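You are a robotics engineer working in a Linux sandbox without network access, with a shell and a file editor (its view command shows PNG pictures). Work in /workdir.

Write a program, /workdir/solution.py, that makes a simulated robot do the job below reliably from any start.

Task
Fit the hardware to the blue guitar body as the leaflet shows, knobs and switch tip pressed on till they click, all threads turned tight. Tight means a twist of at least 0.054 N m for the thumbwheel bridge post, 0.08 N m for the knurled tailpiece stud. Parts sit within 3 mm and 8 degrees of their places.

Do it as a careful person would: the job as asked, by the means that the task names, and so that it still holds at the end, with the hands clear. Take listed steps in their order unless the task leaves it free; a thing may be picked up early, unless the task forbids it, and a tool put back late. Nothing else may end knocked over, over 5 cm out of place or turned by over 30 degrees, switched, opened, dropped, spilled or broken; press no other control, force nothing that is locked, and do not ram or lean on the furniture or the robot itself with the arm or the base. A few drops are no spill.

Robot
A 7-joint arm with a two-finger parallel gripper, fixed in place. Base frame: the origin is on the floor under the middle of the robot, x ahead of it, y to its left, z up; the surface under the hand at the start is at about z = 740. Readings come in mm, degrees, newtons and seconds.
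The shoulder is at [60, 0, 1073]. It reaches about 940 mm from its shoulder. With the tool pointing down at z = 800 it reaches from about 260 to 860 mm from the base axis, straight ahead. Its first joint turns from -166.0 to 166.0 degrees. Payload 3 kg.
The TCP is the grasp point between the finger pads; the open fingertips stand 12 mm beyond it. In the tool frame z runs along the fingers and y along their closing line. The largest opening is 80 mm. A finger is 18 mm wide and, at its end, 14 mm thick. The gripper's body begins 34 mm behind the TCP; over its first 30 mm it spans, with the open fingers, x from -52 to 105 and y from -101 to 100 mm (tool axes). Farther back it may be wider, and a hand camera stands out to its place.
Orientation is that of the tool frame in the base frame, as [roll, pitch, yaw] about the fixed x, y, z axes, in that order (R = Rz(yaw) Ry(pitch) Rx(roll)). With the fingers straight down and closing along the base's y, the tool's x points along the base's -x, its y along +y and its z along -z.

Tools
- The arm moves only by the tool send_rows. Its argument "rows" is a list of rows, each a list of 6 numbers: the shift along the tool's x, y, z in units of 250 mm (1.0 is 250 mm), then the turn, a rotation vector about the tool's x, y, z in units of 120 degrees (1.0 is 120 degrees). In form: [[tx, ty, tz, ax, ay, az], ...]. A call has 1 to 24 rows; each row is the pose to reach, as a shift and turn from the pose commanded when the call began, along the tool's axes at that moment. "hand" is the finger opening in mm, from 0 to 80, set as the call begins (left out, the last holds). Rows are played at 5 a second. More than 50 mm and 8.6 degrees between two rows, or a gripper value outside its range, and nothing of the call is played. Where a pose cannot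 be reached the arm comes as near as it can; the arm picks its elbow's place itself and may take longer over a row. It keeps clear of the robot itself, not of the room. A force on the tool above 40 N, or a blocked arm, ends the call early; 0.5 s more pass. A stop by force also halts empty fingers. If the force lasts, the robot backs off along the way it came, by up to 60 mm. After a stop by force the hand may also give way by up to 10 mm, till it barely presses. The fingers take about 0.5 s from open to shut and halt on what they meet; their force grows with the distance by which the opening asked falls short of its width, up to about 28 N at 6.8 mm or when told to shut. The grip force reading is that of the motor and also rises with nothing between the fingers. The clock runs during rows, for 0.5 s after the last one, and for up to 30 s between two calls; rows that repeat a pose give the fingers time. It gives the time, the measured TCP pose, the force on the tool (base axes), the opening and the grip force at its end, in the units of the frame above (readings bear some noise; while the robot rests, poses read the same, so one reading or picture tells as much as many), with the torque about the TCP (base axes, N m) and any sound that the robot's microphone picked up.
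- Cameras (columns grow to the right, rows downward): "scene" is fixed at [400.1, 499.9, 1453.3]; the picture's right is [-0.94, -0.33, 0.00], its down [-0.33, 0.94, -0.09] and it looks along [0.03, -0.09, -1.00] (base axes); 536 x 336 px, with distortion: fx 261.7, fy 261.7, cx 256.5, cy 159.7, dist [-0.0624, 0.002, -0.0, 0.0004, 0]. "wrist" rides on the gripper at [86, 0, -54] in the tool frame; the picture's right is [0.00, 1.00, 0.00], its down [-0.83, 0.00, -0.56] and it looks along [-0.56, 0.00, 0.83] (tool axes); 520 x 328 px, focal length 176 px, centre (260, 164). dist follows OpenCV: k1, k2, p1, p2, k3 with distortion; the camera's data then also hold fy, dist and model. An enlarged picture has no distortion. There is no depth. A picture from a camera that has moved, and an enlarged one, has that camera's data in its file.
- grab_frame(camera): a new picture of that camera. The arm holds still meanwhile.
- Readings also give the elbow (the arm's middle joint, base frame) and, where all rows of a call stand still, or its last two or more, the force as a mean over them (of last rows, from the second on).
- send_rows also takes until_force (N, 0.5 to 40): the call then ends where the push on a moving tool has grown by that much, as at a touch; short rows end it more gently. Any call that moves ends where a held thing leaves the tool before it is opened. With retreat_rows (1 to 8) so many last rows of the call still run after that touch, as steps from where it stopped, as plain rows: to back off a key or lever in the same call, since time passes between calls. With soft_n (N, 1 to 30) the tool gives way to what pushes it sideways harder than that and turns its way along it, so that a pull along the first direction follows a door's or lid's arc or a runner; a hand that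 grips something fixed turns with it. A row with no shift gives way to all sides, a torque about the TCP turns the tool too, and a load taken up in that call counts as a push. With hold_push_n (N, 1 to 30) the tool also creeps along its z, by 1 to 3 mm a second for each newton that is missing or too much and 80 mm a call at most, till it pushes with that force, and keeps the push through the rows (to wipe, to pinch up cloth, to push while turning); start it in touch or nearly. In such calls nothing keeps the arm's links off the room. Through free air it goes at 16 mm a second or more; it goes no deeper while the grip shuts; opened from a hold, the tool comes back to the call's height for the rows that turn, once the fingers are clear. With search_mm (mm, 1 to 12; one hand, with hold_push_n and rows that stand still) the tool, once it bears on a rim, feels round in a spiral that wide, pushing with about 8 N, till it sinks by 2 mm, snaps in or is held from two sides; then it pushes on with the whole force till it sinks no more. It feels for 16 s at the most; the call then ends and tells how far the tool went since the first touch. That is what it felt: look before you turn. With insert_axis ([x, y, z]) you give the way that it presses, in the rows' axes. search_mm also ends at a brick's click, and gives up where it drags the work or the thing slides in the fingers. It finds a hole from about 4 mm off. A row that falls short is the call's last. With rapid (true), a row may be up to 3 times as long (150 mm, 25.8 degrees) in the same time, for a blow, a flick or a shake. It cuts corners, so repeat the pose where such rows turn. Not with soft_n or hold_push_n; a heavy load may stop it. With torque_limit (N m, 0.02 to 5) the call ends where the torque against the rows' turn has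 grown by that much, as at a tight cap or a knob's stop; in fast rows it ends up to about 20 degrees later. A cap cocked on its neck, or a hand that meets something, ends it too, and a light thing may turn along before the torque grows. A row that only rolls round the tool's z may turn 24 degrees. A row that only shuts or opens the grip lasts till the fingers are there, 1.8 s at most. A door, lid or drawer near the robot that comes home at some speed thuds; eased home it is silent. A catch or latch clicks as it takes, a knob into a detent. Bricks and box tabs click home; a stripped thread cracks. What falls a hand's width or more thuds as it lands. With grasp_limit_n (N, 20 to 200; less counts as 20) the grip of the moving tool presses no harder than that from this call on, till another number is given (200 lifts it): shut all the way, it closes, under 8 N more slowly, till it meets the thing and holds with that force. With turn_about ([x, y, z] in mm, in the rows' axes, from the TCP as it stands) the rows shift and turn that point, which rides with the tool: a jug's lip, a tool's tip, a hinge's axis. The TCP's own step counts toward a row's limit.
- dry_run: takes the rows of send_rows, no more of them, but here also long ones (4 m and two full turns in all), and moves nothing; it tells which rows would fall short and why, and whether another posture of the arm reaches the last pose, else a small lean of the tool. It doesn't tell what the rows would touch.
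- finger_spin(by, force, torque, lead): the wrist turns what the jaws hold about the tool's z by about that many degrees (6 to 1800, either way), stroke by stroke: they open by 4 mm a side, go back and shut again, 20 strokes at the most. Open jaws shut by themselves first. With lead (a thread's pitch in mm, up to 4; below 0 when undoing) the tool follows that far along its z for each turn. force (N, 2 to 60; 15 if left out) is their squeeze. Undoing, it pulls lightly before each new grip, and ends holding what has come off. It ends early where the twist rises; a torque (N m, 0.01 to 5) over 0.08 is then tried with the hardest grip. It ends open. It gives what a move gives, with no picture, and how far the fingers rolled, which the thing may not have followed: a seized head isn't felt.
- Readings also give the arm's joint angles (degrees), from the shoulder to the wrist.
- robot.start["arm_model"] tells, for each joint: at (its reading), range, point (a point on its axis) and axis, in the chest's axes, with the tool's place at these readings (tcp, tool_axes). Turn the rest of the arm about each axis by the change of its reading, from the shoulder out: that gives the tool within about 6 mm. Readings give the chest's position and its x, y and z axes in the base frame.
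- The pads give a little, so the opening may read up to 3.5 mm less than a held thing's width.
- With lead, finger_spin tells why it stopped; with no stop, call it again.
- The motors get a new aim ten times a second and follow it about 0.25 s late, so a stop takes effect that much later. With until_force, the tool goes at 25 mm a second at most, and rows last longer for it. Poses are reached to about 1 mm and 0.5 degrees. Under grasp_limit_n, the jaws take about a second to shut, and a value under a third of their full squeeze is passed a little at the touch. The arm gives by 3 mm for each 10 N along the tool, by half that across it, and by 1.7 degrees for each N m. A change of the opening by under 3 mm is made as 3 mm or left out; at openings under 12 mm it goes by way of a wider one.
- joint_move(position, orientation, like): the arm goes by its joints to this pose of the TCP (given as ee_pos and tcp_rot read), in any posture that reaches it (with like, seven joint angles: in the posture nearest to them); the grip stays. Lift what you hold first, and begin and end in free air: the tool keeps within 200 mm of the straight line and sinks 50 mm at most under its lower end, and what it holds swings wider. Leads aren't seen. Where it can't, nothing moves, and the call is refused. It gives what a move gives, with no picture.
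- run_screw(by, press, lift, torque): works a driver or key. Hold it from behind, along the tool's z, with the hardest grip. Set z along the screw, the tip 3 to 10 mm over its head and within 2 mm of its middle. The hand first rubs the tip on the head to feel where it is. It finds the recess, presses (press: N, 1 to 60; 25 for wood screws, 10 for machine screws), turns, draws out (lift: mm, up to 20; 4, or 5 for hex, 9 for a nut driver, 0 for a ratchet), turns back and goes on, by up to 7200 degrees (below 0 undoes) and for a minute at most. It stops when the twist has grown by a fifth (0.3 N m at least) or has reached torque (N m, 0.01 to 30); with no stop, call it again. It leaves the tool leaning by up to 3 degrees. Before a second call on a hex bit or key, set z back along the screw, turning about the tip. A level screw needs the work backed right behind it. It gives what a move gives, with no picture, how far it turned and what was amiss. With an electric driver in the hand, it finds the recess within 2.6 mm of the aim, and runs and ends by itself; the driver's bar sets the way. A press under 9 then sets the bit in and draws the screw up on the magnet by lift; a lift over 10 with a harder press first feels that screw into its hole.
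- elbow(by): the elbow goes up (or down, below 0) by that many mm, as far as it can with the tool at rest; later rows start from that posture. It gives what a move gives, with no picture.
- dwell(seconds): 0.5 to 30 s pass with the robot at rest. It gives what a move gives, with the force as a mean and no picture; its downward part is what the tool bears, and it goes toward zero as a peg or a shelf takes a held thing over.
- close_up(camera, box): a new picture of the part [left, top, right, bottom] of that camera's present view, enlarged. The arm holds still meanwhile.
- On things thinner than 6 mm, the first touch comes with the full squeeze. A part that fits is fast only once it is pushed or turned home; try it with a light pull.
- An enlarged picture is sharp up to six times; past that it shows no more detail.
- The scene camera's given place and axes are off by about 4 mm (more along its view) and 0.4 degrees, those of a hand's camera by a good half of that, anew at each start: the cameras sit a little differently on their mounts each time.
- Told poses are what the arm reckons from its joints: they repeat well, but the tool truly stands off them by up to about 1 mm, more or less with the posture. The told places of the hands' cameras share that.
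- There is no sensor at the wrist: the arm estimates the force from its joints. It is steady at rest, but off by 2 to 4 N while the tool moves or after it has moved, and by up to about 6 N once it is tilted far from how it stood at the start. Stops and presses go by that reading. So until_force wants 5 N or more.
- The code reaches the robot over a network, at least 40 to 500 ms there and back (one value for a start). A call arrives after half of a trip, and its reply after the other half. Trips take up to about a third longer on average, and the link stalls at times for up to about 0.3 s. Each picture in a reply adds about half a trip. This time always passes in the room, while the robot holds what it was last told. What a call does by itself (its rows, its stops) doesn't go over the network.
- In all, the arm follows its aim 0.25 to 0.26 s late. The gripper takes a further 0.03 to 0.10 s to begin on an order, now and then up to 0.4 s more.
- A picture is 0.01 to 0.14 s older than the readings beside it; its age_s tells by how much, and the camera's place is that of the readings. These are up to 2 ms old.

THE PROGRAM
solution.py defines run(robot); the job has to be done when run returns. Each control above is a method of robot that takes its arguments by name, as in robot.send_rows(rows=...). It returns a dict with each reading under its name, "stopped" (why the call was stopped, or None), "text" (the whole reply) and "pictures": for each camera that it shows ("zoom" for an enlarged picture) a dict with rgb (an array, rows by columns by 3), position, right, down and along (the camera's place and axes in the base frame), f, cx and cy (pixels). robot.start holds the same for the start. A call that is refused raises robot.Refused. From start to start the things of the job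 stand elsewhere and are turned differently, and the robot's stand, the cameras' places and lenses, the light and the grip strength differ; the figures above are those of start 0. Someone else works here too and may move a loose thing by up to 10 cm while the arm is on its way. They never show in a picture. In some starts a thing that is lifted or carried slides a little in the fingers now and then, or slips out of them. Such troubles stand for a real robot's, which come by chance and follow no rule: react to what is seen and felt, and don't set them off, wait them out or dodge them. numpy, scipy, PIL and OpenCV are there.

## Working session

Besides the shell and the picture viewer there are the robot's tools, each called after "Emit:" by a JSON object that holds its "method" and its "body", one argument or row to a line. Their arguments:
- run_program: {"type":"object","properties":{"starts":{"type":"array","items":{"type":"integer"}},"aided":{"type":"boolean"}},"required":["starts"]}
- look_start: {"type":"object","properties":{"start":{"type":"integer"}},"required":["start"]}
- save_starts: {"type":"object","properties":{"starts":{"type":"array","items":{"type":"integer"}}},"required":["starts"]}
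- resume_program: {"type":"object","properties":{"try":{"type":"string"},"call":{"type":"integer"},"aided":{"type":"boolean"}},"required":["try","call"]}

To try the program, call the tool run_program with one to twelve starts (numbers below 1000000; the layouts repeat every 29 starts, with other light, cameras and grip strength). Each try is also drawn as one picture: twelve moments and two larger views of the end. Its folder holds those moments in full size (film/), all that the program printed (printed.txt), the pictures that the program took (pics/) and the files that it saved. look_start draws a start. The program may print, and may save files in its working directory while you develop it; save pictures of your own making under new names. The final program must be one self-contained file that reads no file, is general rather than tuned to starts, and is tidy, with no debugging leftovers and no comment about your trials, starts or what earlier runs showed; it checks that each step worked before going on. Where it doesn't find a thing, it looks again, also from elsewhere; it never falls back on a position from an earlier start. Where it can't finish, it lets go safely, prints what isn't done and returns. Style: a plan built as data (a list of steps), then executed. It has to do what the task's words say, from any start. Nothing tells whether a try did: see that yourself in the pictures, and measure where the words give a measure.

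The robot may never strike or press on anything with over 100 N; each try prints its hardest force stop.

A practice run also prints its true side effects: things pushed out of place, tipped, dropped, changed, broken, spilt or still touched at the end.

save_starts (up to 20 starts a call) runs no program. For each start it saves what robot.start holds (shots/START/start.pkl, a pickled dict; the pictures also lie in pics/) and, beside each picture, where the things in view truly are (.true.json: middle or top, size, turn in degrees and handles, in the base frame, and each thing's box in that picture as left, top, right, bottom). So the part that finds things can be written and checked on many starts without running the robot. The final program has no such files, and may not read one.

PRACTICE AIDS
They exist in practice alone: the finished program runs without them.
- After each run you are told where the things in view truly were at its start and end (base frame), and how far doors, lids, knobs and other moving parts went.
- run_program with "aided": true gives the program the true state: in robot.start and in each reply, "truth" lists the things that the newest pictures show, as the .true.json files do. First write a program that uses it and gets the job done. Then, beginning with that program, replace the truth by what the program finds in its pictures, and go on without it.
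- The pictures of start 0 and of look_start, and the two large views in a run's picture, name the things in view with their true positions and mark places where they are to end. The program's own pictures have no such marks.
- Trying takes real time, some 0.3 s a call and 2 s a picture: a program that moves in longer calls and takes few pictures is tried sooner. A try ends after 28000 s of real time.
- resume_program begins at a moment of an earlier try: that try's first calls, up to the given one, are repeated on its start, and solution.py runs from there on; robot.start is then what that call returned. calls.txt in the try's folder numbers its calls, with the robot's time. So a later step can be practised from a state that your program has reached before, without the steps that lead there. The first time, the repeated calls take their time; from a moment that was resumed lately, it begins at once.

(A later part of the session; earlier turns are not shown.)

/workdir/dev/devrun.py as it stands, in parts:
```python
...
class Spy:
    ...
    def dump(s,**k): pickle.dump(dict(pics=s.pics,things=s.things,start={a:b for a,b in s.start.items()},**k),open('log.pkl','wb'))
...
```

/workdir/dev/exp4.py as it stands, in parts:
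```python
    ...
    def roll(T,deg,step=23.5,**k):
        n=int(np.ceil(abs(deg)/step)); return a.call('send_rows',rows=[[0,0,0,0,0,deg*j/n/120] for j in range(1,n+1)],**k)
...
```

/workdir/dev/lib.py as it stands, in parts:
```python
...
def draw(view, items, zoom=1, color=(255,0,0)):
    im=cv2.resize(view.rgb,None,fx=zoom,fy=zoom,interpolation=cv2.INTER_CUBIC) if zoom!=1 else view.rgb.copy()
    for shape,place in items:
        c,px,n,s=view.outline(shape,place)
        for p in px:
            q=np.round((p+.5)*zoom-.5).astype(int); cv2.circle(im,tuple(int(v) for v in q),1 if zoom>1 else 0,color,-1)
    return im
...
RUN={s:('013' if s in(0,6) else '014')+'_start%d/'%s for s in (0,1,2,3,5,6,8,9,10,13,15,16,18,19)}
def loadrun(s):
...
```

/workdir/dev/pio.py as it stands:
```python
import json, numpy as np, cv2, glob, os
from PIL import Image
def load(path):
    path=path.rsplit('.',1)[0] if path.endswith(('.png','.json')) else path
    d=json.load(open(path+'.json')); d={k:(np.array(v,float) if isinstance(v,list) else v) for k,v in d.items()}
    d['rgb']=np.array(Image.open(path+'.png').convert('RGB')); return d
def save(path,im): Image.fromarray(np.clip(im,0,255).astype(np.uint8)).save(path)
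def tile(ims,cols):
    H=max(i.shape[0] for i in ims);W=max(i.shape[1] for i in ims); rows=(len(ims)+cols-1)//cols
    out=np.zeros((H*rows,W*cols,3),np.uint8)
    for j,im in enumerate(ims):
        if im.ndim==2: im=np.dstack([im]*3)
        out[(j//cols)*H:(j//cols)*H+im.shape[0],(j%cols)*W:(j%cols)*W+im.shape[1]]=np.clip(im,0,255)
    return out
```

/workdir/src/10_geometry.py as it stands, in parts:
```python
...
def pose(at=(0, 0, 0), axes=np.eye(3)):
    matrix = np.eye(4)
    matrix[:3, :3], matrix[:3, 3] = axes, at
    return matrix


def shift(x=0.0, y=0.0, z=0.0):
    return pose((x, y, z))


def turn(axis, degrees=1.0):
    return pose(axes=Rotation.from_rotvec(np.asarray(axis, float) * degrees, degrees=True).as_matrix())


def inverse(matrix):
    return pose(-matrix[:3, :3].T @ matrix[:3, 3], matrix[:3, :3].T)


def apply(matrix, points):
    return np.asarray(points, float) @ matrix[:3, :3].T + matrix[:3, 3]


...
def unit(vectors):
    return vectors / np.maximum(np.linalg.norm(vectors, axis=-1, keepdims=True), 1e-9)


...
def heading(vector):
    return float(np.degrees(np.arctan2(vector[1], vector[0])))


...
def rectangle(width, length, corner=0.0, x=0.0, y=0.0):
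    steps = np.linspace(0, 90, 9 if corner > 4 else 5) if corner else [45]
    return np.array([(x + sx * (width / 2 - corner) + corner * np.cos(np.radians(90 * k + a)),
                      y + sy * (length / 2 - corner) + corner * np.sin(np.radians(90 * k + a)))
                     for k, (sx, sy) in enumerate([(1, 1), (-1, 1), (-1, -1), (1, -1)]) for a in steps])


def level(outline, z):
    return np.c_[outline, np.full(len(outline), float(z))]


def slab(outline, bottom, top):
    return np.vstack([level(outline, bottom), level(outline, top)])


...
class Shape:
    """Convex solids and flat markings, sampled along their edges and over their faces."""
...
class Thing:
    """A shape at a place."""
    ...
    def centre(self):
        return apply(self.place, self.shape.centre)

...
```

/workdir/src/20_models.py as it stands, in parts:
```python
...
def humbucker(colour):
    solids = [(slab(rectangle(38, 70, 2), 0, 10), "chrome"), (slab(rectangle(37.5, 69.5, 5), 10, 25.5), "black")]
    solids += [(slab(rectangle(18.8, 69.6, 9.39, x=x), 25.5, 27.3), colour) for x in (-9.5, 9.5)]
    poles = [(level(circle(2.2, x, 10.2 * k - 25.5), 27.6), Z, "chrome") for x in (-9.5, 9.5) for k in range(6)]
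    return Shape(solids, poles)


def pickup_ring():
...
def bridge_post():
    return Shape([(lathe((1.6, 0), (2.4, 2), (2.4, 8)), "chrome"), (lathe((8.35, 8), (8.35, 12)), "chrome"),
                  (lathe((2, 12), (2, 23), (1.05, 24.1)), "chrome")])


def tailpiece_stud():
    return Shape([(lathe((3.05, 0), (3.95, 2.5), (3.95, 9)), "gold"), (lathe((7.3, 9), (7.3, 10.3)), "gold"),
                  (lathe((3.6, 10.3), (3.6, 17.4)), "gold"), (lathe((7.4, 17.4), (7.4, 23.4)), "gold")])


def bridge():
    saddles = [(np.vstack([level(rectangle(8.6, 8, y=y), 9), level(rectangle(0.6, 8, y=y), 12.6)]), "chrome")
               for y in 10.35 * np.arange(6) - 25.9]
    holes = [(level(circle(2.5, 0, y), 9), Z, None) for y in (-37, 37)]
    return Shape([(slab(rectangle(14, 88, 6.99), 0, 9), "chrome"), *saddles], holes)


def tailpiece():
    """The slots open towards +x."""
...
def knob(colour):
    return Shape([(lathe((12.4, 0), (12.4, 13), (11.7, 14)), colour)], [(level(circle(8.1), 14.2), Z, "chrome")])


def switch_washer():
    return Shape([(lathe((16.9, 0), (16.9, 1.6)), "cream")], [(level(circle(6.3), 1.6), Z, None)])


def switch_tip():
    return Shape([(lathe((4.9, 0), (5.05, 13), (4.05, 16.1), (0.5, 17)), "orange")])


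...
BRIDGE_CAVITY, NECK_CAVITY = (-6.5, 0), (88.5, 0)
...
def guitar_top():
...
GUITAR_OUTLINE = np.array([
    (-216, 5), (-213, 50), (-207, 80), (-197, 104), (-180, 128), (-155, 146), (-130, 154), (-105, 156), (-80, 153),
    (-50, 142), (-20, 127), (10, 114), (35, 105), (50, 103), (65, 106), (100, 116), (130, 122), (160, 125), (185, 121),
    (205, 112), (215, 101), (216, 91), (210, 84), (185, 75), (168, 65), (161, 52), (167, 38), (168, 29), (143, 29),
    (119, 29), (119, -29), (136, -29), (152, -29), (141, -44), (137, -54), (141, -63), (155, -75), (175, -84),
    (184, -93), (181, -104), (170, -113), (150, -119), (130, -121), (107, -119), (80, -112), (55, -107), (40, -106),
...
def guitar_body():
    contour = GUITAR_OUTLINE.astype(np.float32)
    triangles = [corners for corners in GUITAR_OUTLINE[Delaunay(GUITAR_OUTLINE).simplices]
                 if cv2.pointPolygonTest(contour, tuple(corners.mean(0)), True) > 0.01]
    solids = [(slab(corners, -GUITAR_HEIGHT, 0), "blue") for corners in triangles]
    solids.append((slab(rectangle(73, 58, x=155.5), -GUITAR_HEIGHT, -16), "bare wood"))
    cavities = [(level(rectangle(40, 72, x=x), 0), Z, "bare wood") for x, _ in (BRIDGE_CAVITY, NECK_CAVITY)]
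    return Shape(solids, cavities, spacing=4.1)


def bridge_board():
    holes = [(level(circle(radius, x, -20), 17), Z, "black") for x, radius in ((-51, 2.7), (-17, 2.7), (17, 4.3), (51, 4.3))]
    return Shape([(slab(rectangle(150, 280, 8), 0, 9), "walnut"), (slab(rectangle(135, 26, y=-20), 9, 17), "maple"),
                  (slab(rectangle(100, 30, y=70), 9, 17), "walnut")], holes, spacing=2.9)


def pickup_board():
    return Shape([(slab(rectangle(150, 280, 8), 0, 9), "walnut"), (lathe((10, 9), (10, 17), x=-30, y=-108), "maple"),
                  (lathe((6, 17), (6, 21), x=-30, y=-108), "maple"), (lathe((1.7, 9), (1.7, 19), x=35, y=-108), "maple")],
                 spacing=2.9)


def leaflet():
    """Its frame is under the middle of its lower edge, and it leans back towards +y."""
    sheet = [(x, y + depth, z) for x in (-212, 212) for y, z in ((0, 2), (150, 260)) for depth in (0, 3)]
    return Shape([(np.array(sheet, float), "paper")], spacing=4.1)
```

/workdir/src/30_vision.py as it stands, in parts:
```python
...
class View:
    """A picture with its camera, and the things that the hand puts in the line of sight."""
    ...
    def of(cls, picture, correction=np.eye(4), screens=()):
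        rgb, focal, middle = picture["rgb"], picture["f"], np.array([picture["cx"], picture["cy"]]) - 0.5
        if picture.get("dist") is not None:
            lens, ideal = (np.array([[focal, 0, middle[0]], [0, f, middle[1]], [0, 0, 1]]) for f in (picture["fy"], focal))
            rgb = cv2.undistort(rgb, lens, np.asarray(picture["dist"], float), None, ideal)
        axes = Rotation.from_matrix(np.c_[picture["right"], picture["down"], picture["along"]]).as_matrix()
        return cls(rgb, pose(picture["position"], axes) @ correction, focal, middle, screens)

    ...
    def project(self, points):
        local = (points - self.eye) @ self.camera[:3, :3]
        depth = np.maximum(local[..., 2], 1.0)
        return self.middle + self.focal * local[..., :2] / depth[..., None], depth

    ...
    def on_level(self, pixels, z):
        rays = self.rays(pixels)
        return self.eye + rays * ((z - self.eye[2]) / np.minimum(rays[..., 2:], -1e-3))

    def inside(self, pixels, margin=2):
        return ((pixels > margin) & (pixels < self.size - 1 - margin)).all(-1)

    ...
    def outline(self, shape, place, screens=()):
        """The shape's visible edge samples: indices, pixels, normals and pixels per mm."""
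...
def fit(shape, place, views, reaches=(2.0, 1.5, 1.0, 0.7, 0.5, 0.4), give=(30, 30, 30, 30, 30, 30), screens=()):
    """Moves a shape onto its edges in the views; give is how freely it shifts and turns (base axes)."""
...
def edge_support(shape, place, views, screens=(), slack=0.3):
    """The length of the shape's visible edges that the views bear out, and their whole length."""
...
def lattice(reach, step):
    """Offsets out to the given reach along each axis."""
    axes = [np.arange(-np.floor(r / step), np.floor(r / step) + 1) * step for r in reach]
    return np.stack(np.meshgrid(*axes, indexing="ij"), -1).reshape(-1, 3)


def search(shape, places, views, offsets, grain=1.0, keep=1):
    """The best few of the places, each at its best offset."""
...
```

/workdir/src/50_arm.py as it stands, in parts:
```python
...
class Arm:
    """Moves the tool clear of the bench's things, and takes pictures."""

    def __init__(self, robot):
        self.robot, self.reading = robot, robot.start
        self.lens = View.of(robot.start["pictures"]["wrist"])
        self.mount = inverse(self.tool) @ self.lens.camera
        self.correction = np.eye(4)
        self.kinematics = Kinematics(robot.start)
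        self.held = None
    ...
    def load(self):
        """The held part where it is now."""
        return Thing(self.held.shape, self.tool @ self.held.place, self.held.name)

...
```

```bash
cd /workdir; python - <<'E'
p='src/20_models.py'; s=open(p).read()
s=s.replace('''0, 10), "chrome"), (slab(rectangle(37.5''','''0, 10), "mirror"), (slab(rectangle(37.5''')
s=s.replace('''27.6), Z, "chrome") for x''','''27.6), Z, "chrome") for x''')
open(p,'w').write(s)
E
cat > src/25_kinds.py <<'E'


def leanings(*tilts, step=25):
    """Attitudes of a round part: each tilt in all directions."""
    return [turn(Z, yaw) @ turn(Y, tilt) for tilt in tilts
            for yaw in np.linspace(0, 360, int(360 * np.sin(np.radians(tilt)) / step) + 1, endpoint=False)]


def headings(span, *tilts, step=9):
    """Attitudes of a long part: each turn about its long axis at all yaws."""
    return [turn(Z, yaw) @ turn(Y, tilt) for tilt in tilts for yaw in np.arange(0, span if tilt % 180 == 0 else 360, step)]


ROUND = leanings(0, 25, 49, 70, 90, 120, 150, 180)


@dataclass(eq=False)
class Kind:
    """A sort of part: how it looks, how it may lie and how it is held."""

    name: str
    count: int
    shape: Shape
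    colour: str             # the material by which it is first noticed
    attitudes: list

    @property
    def round(self):
        return self.attitudes is ROUND


KINDS = {kind.name: kind for kind in [
    Kind("cream humbucker", 1, humbucker("cream"), "cream", headings(180, 0, 20, 90)),
    Kind("black humbucker", 1, humbucker("black"), "black", headings(180, 0, 20, 90)),
    Kind("ring", 2, pickup_ring(), "cream", headings(180, 0, step=5)),
    Kind("tailpiece", 1, tailpiece(), "gold", headings(360, 0, 90, 180, 270, step=6)),
    Kind("bridge", 1, bridge(), "chrome", headings(180, 0, 30, 90, 180, step=6)),
    Kind("washer", 1, switch_washer(), "cream", ROUND),
    Kind("gold knob", 2, knob("amber"), "amber", ROUND),
    Kind("black knob", 2, knob("black"), "black", ROUND),
    Kind("stud", 2, tailpiece_stud(), "gold", ROUND),
    Kind("post", 2, bridge_post(), "chrome", ROUND),
    Kind("tip", 1, switch_tip(), "orange", ROUND),
]}
E
cat >> dev/lib.py <<'E'
KN={'hbC':'cream humbucker','hbB':'black humbucker','ring':'ring','tail':'tailpiece','bridge':'bridge','wash':'washer','kG':'gold knob','kB':'black knob','stud':'stud','post':'post','tip':'tip'}
E
cat > src/35_colour.py <<'E'


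# ---------------------------------------------------------------------------
# Colours, and finding parts by them.
# ---------------------------------------------------------------------------

def patches(view, shape, place):
    """The polygons, with their materials, that a shape covers in a view, from far to near."""
    eye = apply(inverse(place), view.eye)
    pieces = [(solid.points, solid.material)
              for solid in sorted(shape.solids, key=lambda solid: -np.linalg.norm(solid.centre - eye))]
    pieces += [(outline, material) for outline, normal, material in shape.markings if normal @ (eye - outline[0]) > 0]
    pixels = view.project(apply(place, np.vstack([points for points, _ in pieces])))[0]
    pixels = np.round(16 * np.clip(pixels, -2e4, 2e4)).astype(np.int32)
    ends = np.cumsum([len(points) for points, _ in pieces])
    return [(cv2.convexHull(pixels[end - len(points):end]), material) for end, (points, material) in zip(ends, pieces)]
E
cat > dev/train0.py <<'E'
exec(open('/workdir/dev/lib.py').read())
from collections import defaultdict
S=defaultdict(list); poses={}
def gain(v):
    c=v.rgb.astype(float); r,g,b=np.moveaxis(c,2,0); return np.median(c[(g>1.02*r+2)&(g>1.02*b+2)],0)/(95,112,95)
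for s in RUN:
    D=loadrun(s); G=gain(D['get']('over')[0]); tiles=D['get']('tile1','tile-1'); poses[s]=[]
    for t,V in D['parts']:
        K=KINDS[KN[t['name']]]; c=np.array(t['centre']); T=t['tilt']
        if K.round: A=leanings(T,step=15)
        else: A=[turn(Z,t['yaw']+k)@turn(Z,a)@turn(X,T)@turn(Z,-a) for k in ((0,180) if K.name=='tailpiece' else (0,)) for a in (range(0,360,30) if T else (0,))]
        P=search(K.shape,[pose(c)@a@pose(-K.shape.centre) for a in A],V,lattice((3,3,2),.6),.7)[0]; P=fit(K.shape,P,V,give=(9,9,9,5,5,5))
        b,w=edge_support(K.shape,P,V); poses[s].append((t,P,b/w))
        if b/w<.4: print(s,t['name'],T,round(b/w,2)); continue
        for v in V+tiles:
            if not v.inside(v.project(c)[0],20): continue
            L=np.zeros(v.size[::-1],np.uint8); M=[None]
            for poly,m in patches(v,K.shape,P):
                if m not in M: M.append(m)
                cv2.fillConvexPoly(L,poly,M.index(m),shift=4)
            for i,m in enumerate(M[1:],1):
                px=v.rgb[cv2.erode(np.uint8(L==i),np.ones((3,3)))>0]
                if len(px)>5: S[m,t['name']].append(np.c_[px[np.random.randint(len(px),size=60)],np.tile(G,(60,1))])
pickle.dump((dict(S),poses),open('/tmp/train0.pkl','wb'))
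E
time python dev/train0.py
```

```text
real	0m16.387s
user	0m18.659s
sys	0m0.941s
```

```bash
cd /workdir; cat > dev/train1.py <<'E'
exec(open('/workdir/dev/lib.py').read())
from collections import defaultdict
S,poses=pickle.load(open('/tmp/train0.pkl','rb')); S=defaultdict(list,S); FUR={}
def gain(v):
    c=v.rgb.astype(float); r,g,b=np.moveaxis(c,2,0); return np.median(c[(g>1.02*r+2)&(g>1.02*b+2)],0)/(95,112,95)
GB,BB,PB,LF,GT=guitar_body(),bridge_board(),pickup_board(),leaflet(),guitar_top(); ims=[]
for s in RUN:
    D=loadrun(s); O=D['get']('over','half'); G=gain(O[0]); B=fit(GT,D['B'],D['get']('body'),reaches=(4,3,2,1,.5,.4),give=(9,9,9,.01,.01,3))
    yaw=round(heading(B[:3,0]*np.sign(B[:3,1]@B[:3,3]))/45)*45; F=pose([*B[:2,3],740])@turn(Z,yaw); T=[Thing(GB,B)]
    for sh,side in((BB,-1),(PB,1)):
        V=D['get']('tile%d'%side); P=search(sh,[F@shift(side*345)@turn(Z,y) for y in range(-8,9,2)],O,lattice((70,70,0),1.5),2.5)[0]
        P=fit(sh,P,V,reaches=(4,3,2,1,1),give=(9,9,.01,.01,.01,3)); T.append(Thing(sh,P))
    P=search(LF,[F@shift(40,235)@turn(Z,y) for y in range(-14,15,2)],O+[View.of(D['start']['pictures']['scene'])],lattice((100,100,0),3),5)[0]; T.append(Thing(LF,P))
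    print(s,[(apply(inverse(F),t.place[:3,3]).round().tolist()[:2],round(heading((inverse(F)@t.place)[:3,0]))) for t in T],B[2,3].round(1)); FUR[s]=[t.place for t in T]
    ims.append(draw(O[0],[(t.shape,t.place) for t in T]))
    for v in [v for t,v in D['views'] if t!='fing']:
        L=np.zeros(v.size[::-1],np.uint8); M=[None]
        cv2.fillConvexPoly(L,np.int32(v.project(apply(F,level(rectangle(840,380,y=40),0)))[0].clip(-2e4,2e4)),1); M.append('mat')
        for t in [T[1],T[2],T[3],T[0]]:
            if v.project(t.corners)[1].min()<5 and t is not T[3]: L[:]=0; break
            for poly,m in sorted(patches(v,t.shape,t.place),key=lambda pm:['walnut','maple','blue','bare wood','black','paper'].index(pm[1])):
                if m not in M: M.append(m)
                cv2.fillConvexPoly(L,poly,M.index(m),shift=4)
        for t in [Thing(KINDS[KN[t['name']]].shape,P) for t,P,_ in poses[s]]+v.screens:
            if v.project(t.corners)[1].min()>5:
                for poly,m in patches(v,t.shape,t.place): cv2.fillConvexPoly(L,poly,0,shift=4)
        for i,m in enumerate(M[1:],1):
            px=v.rgb[cv2.erode(np.uint8(L==i),np.ones((7,7)))>0]
            if len(px)>200 and m!='black': S[m,'bg'].append(np.c_[px[np.random.randint(len(px),size=100)],np.tile(G,(100,1))])
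pickle.dump((dict(S),poses,FUR),open('/tmp/train1.pkl','wb'))
save('/tmp/o.png',tile(ims[:9],3))
E
time python dev/train1.py
```

```text
0 [([-0.0, -0.0], 1), ([-352.0, -24.0], -1), ([330.0, -5.0], 0), ([-11.0, 222.0], 8)] 784.7
1 [([-0.0, 0.0], 0), ([-336.0, 21.0], -3), ([326.0, -1.0], 0), ([61.0, 252.0], -4)] 783.6
2 [([0.0, 0.0], 3), ([-347.0, -52.0], 0), ([321.0, -63.0], 1), ([-0.0, 216.0], -2)] 783.4
3 [([0.0, 0.0], 178), ([-346.0, -31.0], 3), ([322.0, -29.0], 0), ([102.0, 241.0], 4)] 783.4
5 [([0.0, 0.0], -172), ([-344.0, 16.0], 0), ([328.0, 16.0], 0), ([-15.0, 227.0], 0)] 783.2
6 [([0.0, -0.0], -5), ([-330.0, -55.0], 0), ([339.0, -54.0], 0), ([4.0, 237.0], 2)] 782.9
8 [([-0.0, 0.0], -2), ([-333.0, -15.0], 0), ([335.0, -14.0], 0), ([-87.0, 235.0], -8)] 784.1
9 [([0.0, 0.0], 0), ([-362.0, -41.0], -11), ([341.0, -28.0], -3), ([53.0, 231.0], 6)] 783.4
10 [([-0.0, 0.0], 0), ([-336.0, -22.0], 0), ([334.0, -22.0], 0), ([32.0, 227.0], 4)] 784.3
13 [([-0.0, 0.0], 2), ([-323.0, -3.0], 0), ([352.0, -14.0], -1), ([-15.0, 235.0], 14)] 784.9
15 [([-0.0, -0.0], -179), ([-311.0, 7.0], 0), ([371.0, 2.0], -4), ([40.0, 273.0], -6)] 784.4
16 [([0.0, 0.0], 0), ([-336.0, -22.0], 0), ([334.0, -22.0], 0), ([87.0, 227.0], -10)] 783.6
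18 [([-0.0, -0.0], 0), ([-354.0, -52.0], 0), ([317.0, -9.0], -1), ([32.0, 222.0], 2)] 783.5
19 [([-0.0, 0.0], 2), ([-332.0, -22.0], 0), ([337.0, -21.0], 0), ([65.0, 235.0], -10)] 783.8
real	0m14.062s
user	0m21.397s
sys	0m1.014s
```

View /tmp/o.png

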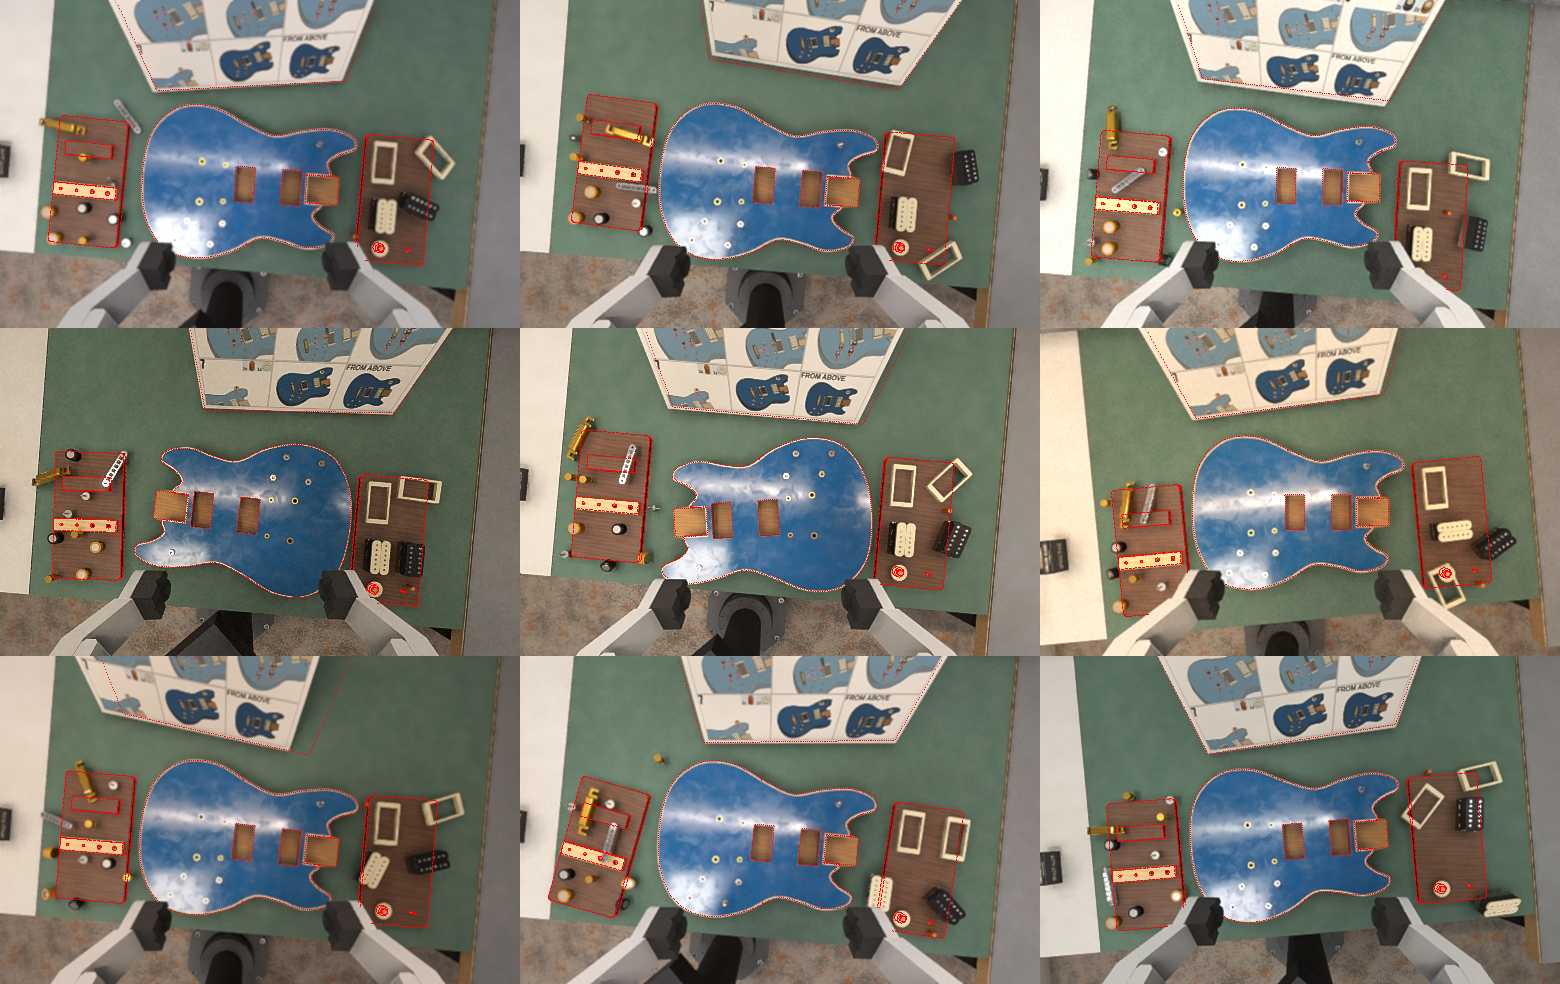

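```bash
cd /workdir; cat > dev/train2.py <<'E'
exec(open('/workdir/dev/lib.py').read())
from collections import defaultdict
S,poses,FUR=pickle.load(open('/tmp/train1.pkl','rb'))
def tint(rgb):
    r,g,b=np.moveaxis(np.log(np.asarray(rgb,np.float32)+12),-1,0); return np.stack([(r-g)/.06,(b-g)/.08,(r+2*g+b)/4/.18],-1)
M=defaultdict(list)
for (m,n),L in S.items():
    if m=='mirror' or (m=='chrome' and n.startswith('hb')): continue
    M[m].append(np.vstack(L))
rows=[]
for m,L in M.items():
    A=np.vstack(L); sat=(A[:,:3]>=252); c=A[:,:3]/A[:,3:]; c=np.where(sat,np.maximum(c,255),c); f=tint(c).astype(np.float32)
    for k in range(2,13):
        cv2.setRNGSeed(1); comp,lab,cen=cv2.kmeans(f,k,None,(3,40,.01),3,cv2.KMEANS_PP_CENTERS); lab=lab[:,0]
        d=np.linalg.norm(f-cen[lab],axis=1)
        if np.percentile(d,93)<1.7: break
    P=sorted([(np.median(c[lab==i],0).round().astype(int).tolist(),round(100*np.mean(lab==i))) for i in range(k)],key=lambda p:sum(p[0]))
    print(m,len(A),P)
    im=np.zeros((60,1560,3),np.uint8); x=0
    for p,w in P: im[:40,x:x+100]=np.clip(p,0,255); cv2.putText(im,f'{m} {w}',(x,55),0,.4,(255,255,255)); x+=105
    rows.append(im)
save('/tmp/o.png',np.vstack(rows)[:,:1270])
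E
python dev/train2.py
```

```text
cream 13500 [([99, 83, 61], 8), ([207, 184, 148], 32), ([255, 226, 188], 60)]
black 13380 [([24, 13, 7], 3), ([22, 14, 10], 4), ([21, 18, 16], 6), ([24, 28, 23], 4), ([32, 24, 21], 6), ([39, 25, 16], 4), ([31, 29, 28], 16), ([42, 38, 37], 22), ([61, 49, 40], 5), ([59, 54, 52], 16), ([90, 84, 78], 9), ([163, 151, 139], 6)]
amber 6720 [([81, 48, 7], 7), ([92, 53, 3], 3), ([87, 53, 13], 6), ([91, 59, 20], 5), ([87, 64, 34], 3), ([178, 116, 27], 12), ([189, 126, 35], 14), ([191, 129, 44], 16), ([195, 135, 57], 11), ([208, 150, 74], 8), ([241, 181, 112], 7), ([255, 208, 153], 6)]
chrome 22560 [([76, 51, 36], 3), ([60, 67, 54], 4), ([101, 94, 84], 10), ([147, 137, 125], 28), ([207, 194, 181], 25), ([265, 255, 255], 31)]
gold 10080 [([71, 35, 4], 4), ([79, 38, 0], 4), ([77, 48, 14], 3), ([64, 57, 18], 3), ([100, 61, 0], 2), ([104, 67, 14], 5), ([146, 104, 33], 21), ([142, 107, 48], 6), ([215, 160, 54], 20), ([255, 224, 105], 10), ([255, 255, 149], 12), ([255, 255, 224], 9)]
orange 720 [([48, 2, 0], 0), ([87, 40, 8], 11), ([91, 44, 15], 6), ([112, 51, 5], 10), ([100, 63, 37], 4), ([138, 69, 23], 7), ([156, 77, 16], 11), ([189, 96, 26], 12), ([196, 104, 38], 12), ([195, 106, 48], 9), ([210, 121, 67], 12), ([230, 145, 95], 6)]
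mat 36600 [([65, 75, 64], 32), ([91, 107, 90], 68)]
walnut 36400 [([90, 66, 52], 33), ([120, 90, 74], 67)]
paper 7000 [([51, 64, 78], 4), ([76, 70, 62], 4), ([48, 73, 97], 9), ([75, 87, 73], 5), ([126, 90, 62], 1), ([109, 103, 94], 7), ([106, 122, 130], 11), ([184, 170, 156], 15), ([225, 210, 194], 43)]
blue 25700 [([13, 28, 37], 9), ([23, 32, 32], 3), ([17, 44, 63], 12), ([22, 45, 61], 15), ([29, 48, 58], 9), ([78, 80, 83], 1), ([38, 86, 128], 8), ([52, 97, 140], 14), ([69, 107, 148], 9), ([104, 131, 164], 6), ([203, 181, 147], 7), ([176, 182, 200], 8)]
bare wood 13400 [([8, 19, 25], 4), ([12, 29, 38], 6), ([19, 37, 46], 8), ([25, 39, 43], 3), ([43, 38, 37], 1), ([76, 49, 29], 4), ([111, 78, 52], 15), ([51, 94, 136], 1), ([80, 100, 129], 1), ([148, 103, 68], 27), ([189, 135, 85], 28), ([181, 158, 141], 1)]
maple 7800 [([87, 63, 39], 9), ([198, 162, 116], 21), ([254, 207, 152], 70)]
```

```bash
cd /workdir; python - <<'E'
p='src/20_models.py'; s=open(p).read()
s=s.replace('"mirror"','None')
s=s.replace('''    cavities = [(level(rectangle(40, 72, x=x), 0), Z, "bare wood") for x, _ in (BRIDGE_CAVITY, NECK_CAVITY)]
    return Shape(solids, cavities, spacing=4.1)''','''    markings = [(level(rectangle(40, 72, x=x), 0), Z, "bare wood") for x, _ in (BRIDGE_CAVITY, NECK_CAVITY)]
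    for a, b in zip(GUITAR_OUTLINE, np.roll(GUITAR_OUTLINE, 1, 0)):
        inward = 2.5 * unit(b - a) @ [[0, 1], [-1, 0]]
        markings.append((level(np.array([a, b, b + inward, a + inward]), 0), Z, "cream"))
    return Shape(solids, markings, spacing=4.1)''')
s=s.replace('''def leaflet():''','''def mat(width, depth):
    return Shape([(slab(rectangle(width, depth), -1, 0), "mat")], spacing=50)


def leaflet():''')
open(p,'w').write(s)
E
cat > src/35_colour.py <<'E'


# ---------------------------------------------------------------------------
# Colours, and finding things by their colours and edges.
# ---------------------------------------------------------------------------

# Each material from deep shade to glare, in a light that gives the mat the colour MAT_GREEN.
MAT_GREEN = (95, 112, 95)
COLOURS = {
    "mat": [(24, 29, 24), (42, 50, 42), (65, 76, 64), (91, 107, 90), (118, 136, 116)],
    "walnut": [(38, 27, 20), (60, 43, 33), (90, 66, 52), (120, 90, 74), (150, 116, 98)],
    "maple": [(87, 63, 39), (140, 110, 75), (198, 162, 116), (254, 207, 152), (310, 250, 185)],
    "bare wood": [(12, 29, 38), (45, 30, 18), (76, 49, 29), (111, 78, 52), (148, 103, 68), (189, 135, 85)],
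    "blue": [(13, 28, 37), (20, 45, 62), (38, 86, 128), (60, 102, 144), (104, 131, 164), (140, 156, 182), (180, 186, 204)],
    "paper": [(48, 73, 97), (106, 122, 130), (109, 103, 94), (184, 170, 156), (225, 210, 194)],
    "cream": [(99, 83, 61), (150, 132, 105), (207, 184, 148), (255, 226, 188), (320, 290, 240)],
    "black": [(20, 17, 15), (40, 36, 34), (60, 55, 52), (90, 84, 78)],
    "chrome": [(65, 60, 52), (101, 94, 84), (147, 137, 125), (207, 194, 181), (280, 262, 245), (400, 400, 400)],
    "gold": [(75, 42, 8), (102, 65, 10), (146, 104, 35), (215, 160, 54), (290, 224, 105), (380, 300, 150), (450, 380, 224)],
    "amber": [(87, 53, 10), (130, 85, 20), (182, 120, 30), (200, 140, 60), (241, 181, 112), (280, 208, 153)],
    "orange": [(90, 42, 10), (140, 68, 18), (192, 100, 32), (220, 130, 80)],
}


def greenish(rgb):
    red, green, blue = np.moveaxis(rgb.astype(float), -1, 0)
    return (green > 1.02 * red + 2) & (green > 1.02 * blue + 2)


class Palette:
    """How like each material the colours of one camera are."""

    def __init__(self, view):
        gain = np.median(view.rgb[greenish(view.rgb)], axis=0) / MAT_GREEN
        bins = self.tint(np.indices((64, 64, 64)).reshape(3, -1).T * 4 + 1.5)
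        self.tables = {None: np.ones(len(bins), np.float32)}
        for material, colours in COLOURS.items():
            distance = np.min([np.square(bins - tint).sum(1) for tint in self.tint(np.minimum(colours * gain, 255))], 0)
            self.tables[material] = 1 / (1 + np.square(distance / 4))

    @staticmethod
    def tint(rgb):
        red, green, blue = np.log(rgb + 25, dtype=np.float32).T
        return np.c_[(red - green) / 0.05, (blue - green) / 0.075, (red + 2 * green + blue) / 0.8]

    def likeness(self, material, view):
        return self.tables[material][(view.smooth.astype(np.int32) >> 2) @ (4096, 64, 1)]


def patches(view, shape, place):
    """The polygons (in 16ths of a pixel) that a shape covers in a view, with their materials, from far to near."""
    camera = inverse(view.camera) @ place
    eye = inverse(camera)[:3, 3]
    pieces = [(solid.points, solid.material)
              for solid in sorted(shape.solids, key=lambda solid: -np.square(solid.centre - eye).sum())]
    pieces += [(outline, material) for outline, normal, material in shape.markings if normal @ (eye - outline[0]) > 0]
    for points, material in pieces:
        points = apply(camera, points)
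        ahead = points[:, 2] > 20
        if not ahead.all():
            front, behind = points[ahead, None], points[~ahead]
            cuts = front + (behind - front) * (front[..., 2:] - 20) / (front[..., 2:] - behind[:, 2:])
            points = np.vstack([points[ahead], cuts.reshape(-1, 3)])
        if len(points):
            yield cv2.convexHull(np.int32(16 * (view.middle + view.focal * points[:, :2] / points[:, 2:]))), material


class ColourMap:
    """How much better each material explains a view's pixels than the things known to be there."""

    def __init__(self, view, palette, known, slack=1.2):
        self.view, self.palette, self.layers = view, palette, {}
        masks = {material: np.zeros(view.size[::-1], np.uint8) for material in ("mat", None)}
        for thing in [*known, *view.screens]:
            for polygon, material in patches(view, thing.shape, thing.place):
                mask = masks.setdefault(material, np.zeros_like(masks[None]))
                cv2.fillConvexPoly(mask, polygon, 1, shift=4)
        scale = view.focal / view.project(view.on_level(view.size / 2, known[0].place[2, 3]))[1]
        brush = np.ones((2 * int(np.clip(slack * scale + 0.5, 1, 8)) + 1,) * 2)
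        self.explained = np.max([cv2.dilate(mask, brush) * palette.likeness(material, view)
                                 for material, mask in masks.items()], 0)
        self.counts = masks["mat"] & ~masks[None]

    def layer(self, material):
        if material not in self.layers:
            self.layers[material] = (self.palette.likeness(material, self.view) - self.explained) * self.counts
        return self.layers[material]

    def scores(self, shape, attitude, centres):
        """The area (square mm) that the shape explains anew with its centre at each point, and the area it covers."""
        pixels, depth = self.view.project(centres)
        seen = self.view.inside(pixels, -5)
        scores = np.zeros(len(centres))
        if not seen.any():
            return scores, scores
        middle = centres[seen].mean(0)
        pieces = list(patches(self.view, shape, pose(middle) @ attitude @ pose(-shape.centre)))
        materials = sorted({material for _, material in pieces if material})
        corners = np.vstack([polygon[:, 0] for polygon, _ in pieces]) // 16
        low, size = corners.min(0), np.ptp(corners, axis=0) + 2
        template = np.zeros((*size[::-1], len(materials)), np.float32)
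        for polygon, material in pieces:
            cv2.fillConvexPoly(template, polygon - 16 * low, [float(material == m) for m in materials], shift=4)
        pixel, distance = self.view.project(middle)
        moves = np.round(pixels[seen] - pixel).astype(int)
        first = moves.min(0)
        window = cv2.warpAffine(np.dstack([self.layer(material) for material in materials]),
                                np.c_[np.eye(2), -low - first], size + moves.max(0) - first, flags=cv2.INTER_NEAREST)
        area = (distance / self.view.focal) ** 2 * distance / np.linalg.norm(middle - self.view.eye)
        scores[seen] = area * cv2.matchTemplate(window, template, cv2.TM_CCORR)[tuple((moves - first).T[::-1])]
        return scores, seen * area * template.sum()


def colour_scores(maps, shape, attitude, centres):
    """The means over the views that see each centre."""
    scores, areas = np.transpose([colours.scores(shape, attitude, centres) for colours in maps], (1, 0, 2))
    seen_by = np.maximum((areas > 0).sum(0), 1)
    return scores.sum(0) / seen_by, areas.sum(0) / seen_by


def likely_spots(maps, shape, attitudes, centres, count):
    """The places, well apart, at which a shape explains most."""
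    scores = np.array([colour_scores(maps, shape, attitude, centres)[0] for attitude in attitudes])
    best, spots = scores.max(0), []
    while len(spots) < count and best.max() > 0:
        spot = best.argmax()
        spots.append(pose(centres[spot]) @ attitudes[scores[:, spot].argmax()] @ pose(-shape.centre))
        best[np.linalg.norm(centres - centres[spot], axis=1) < max(0.5 * shape.radius, 12)] = 0
    return spots
E
cat > /tmp/a.py <<'E'
exec(open('/workdir/dev/lib.py').read())
S,poses,FUR=pickle.load(open('/tmp/train1.pkl','rb'))
GB,BB,PB,LF,GT=guitar_body(),bridge_board(),pickup_board(),leaflet(),guitar_top(); ims=[]
for s,ks in((6,(0,6)),(2,(1,6)),(18,(6,7))):
    D=loadrun(s); t=time.time(); pal=Palette(D['get']('over')[0]); F=pose([*FUR[s][0][:2,3],740],FUR[s][2][:3,:3])
    known=[Thing(mat(940,560),F@shift(30,60))]+[Thing(a,b) for a,b in zip((GB,BB,PB,LF,GT),FUR[s]+FUR[s][:1])]
    for k in ks:
        v=D['get']('tile1','tile-1')[k]; t=time.time(); C=ColourMap(v,pal,known); print(time.time()-t)
        f=lambda *m:np.dstack([np.clip(C.layer(x),0,1)*255 for x in m]).astype(np.uint8)
        ims+=[v.rgb,f('gold','chrome','black'),f('orange','cream','amber')]
save('/tmp/o.png',tile(ims,3)[::1])
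E
python /tmp/a.py
```

```text
0.014643669128417969
0.013455867767333984
0.014606952667236328
0.012360811233520508
0.012192010879516602
0.012283563613891602
```

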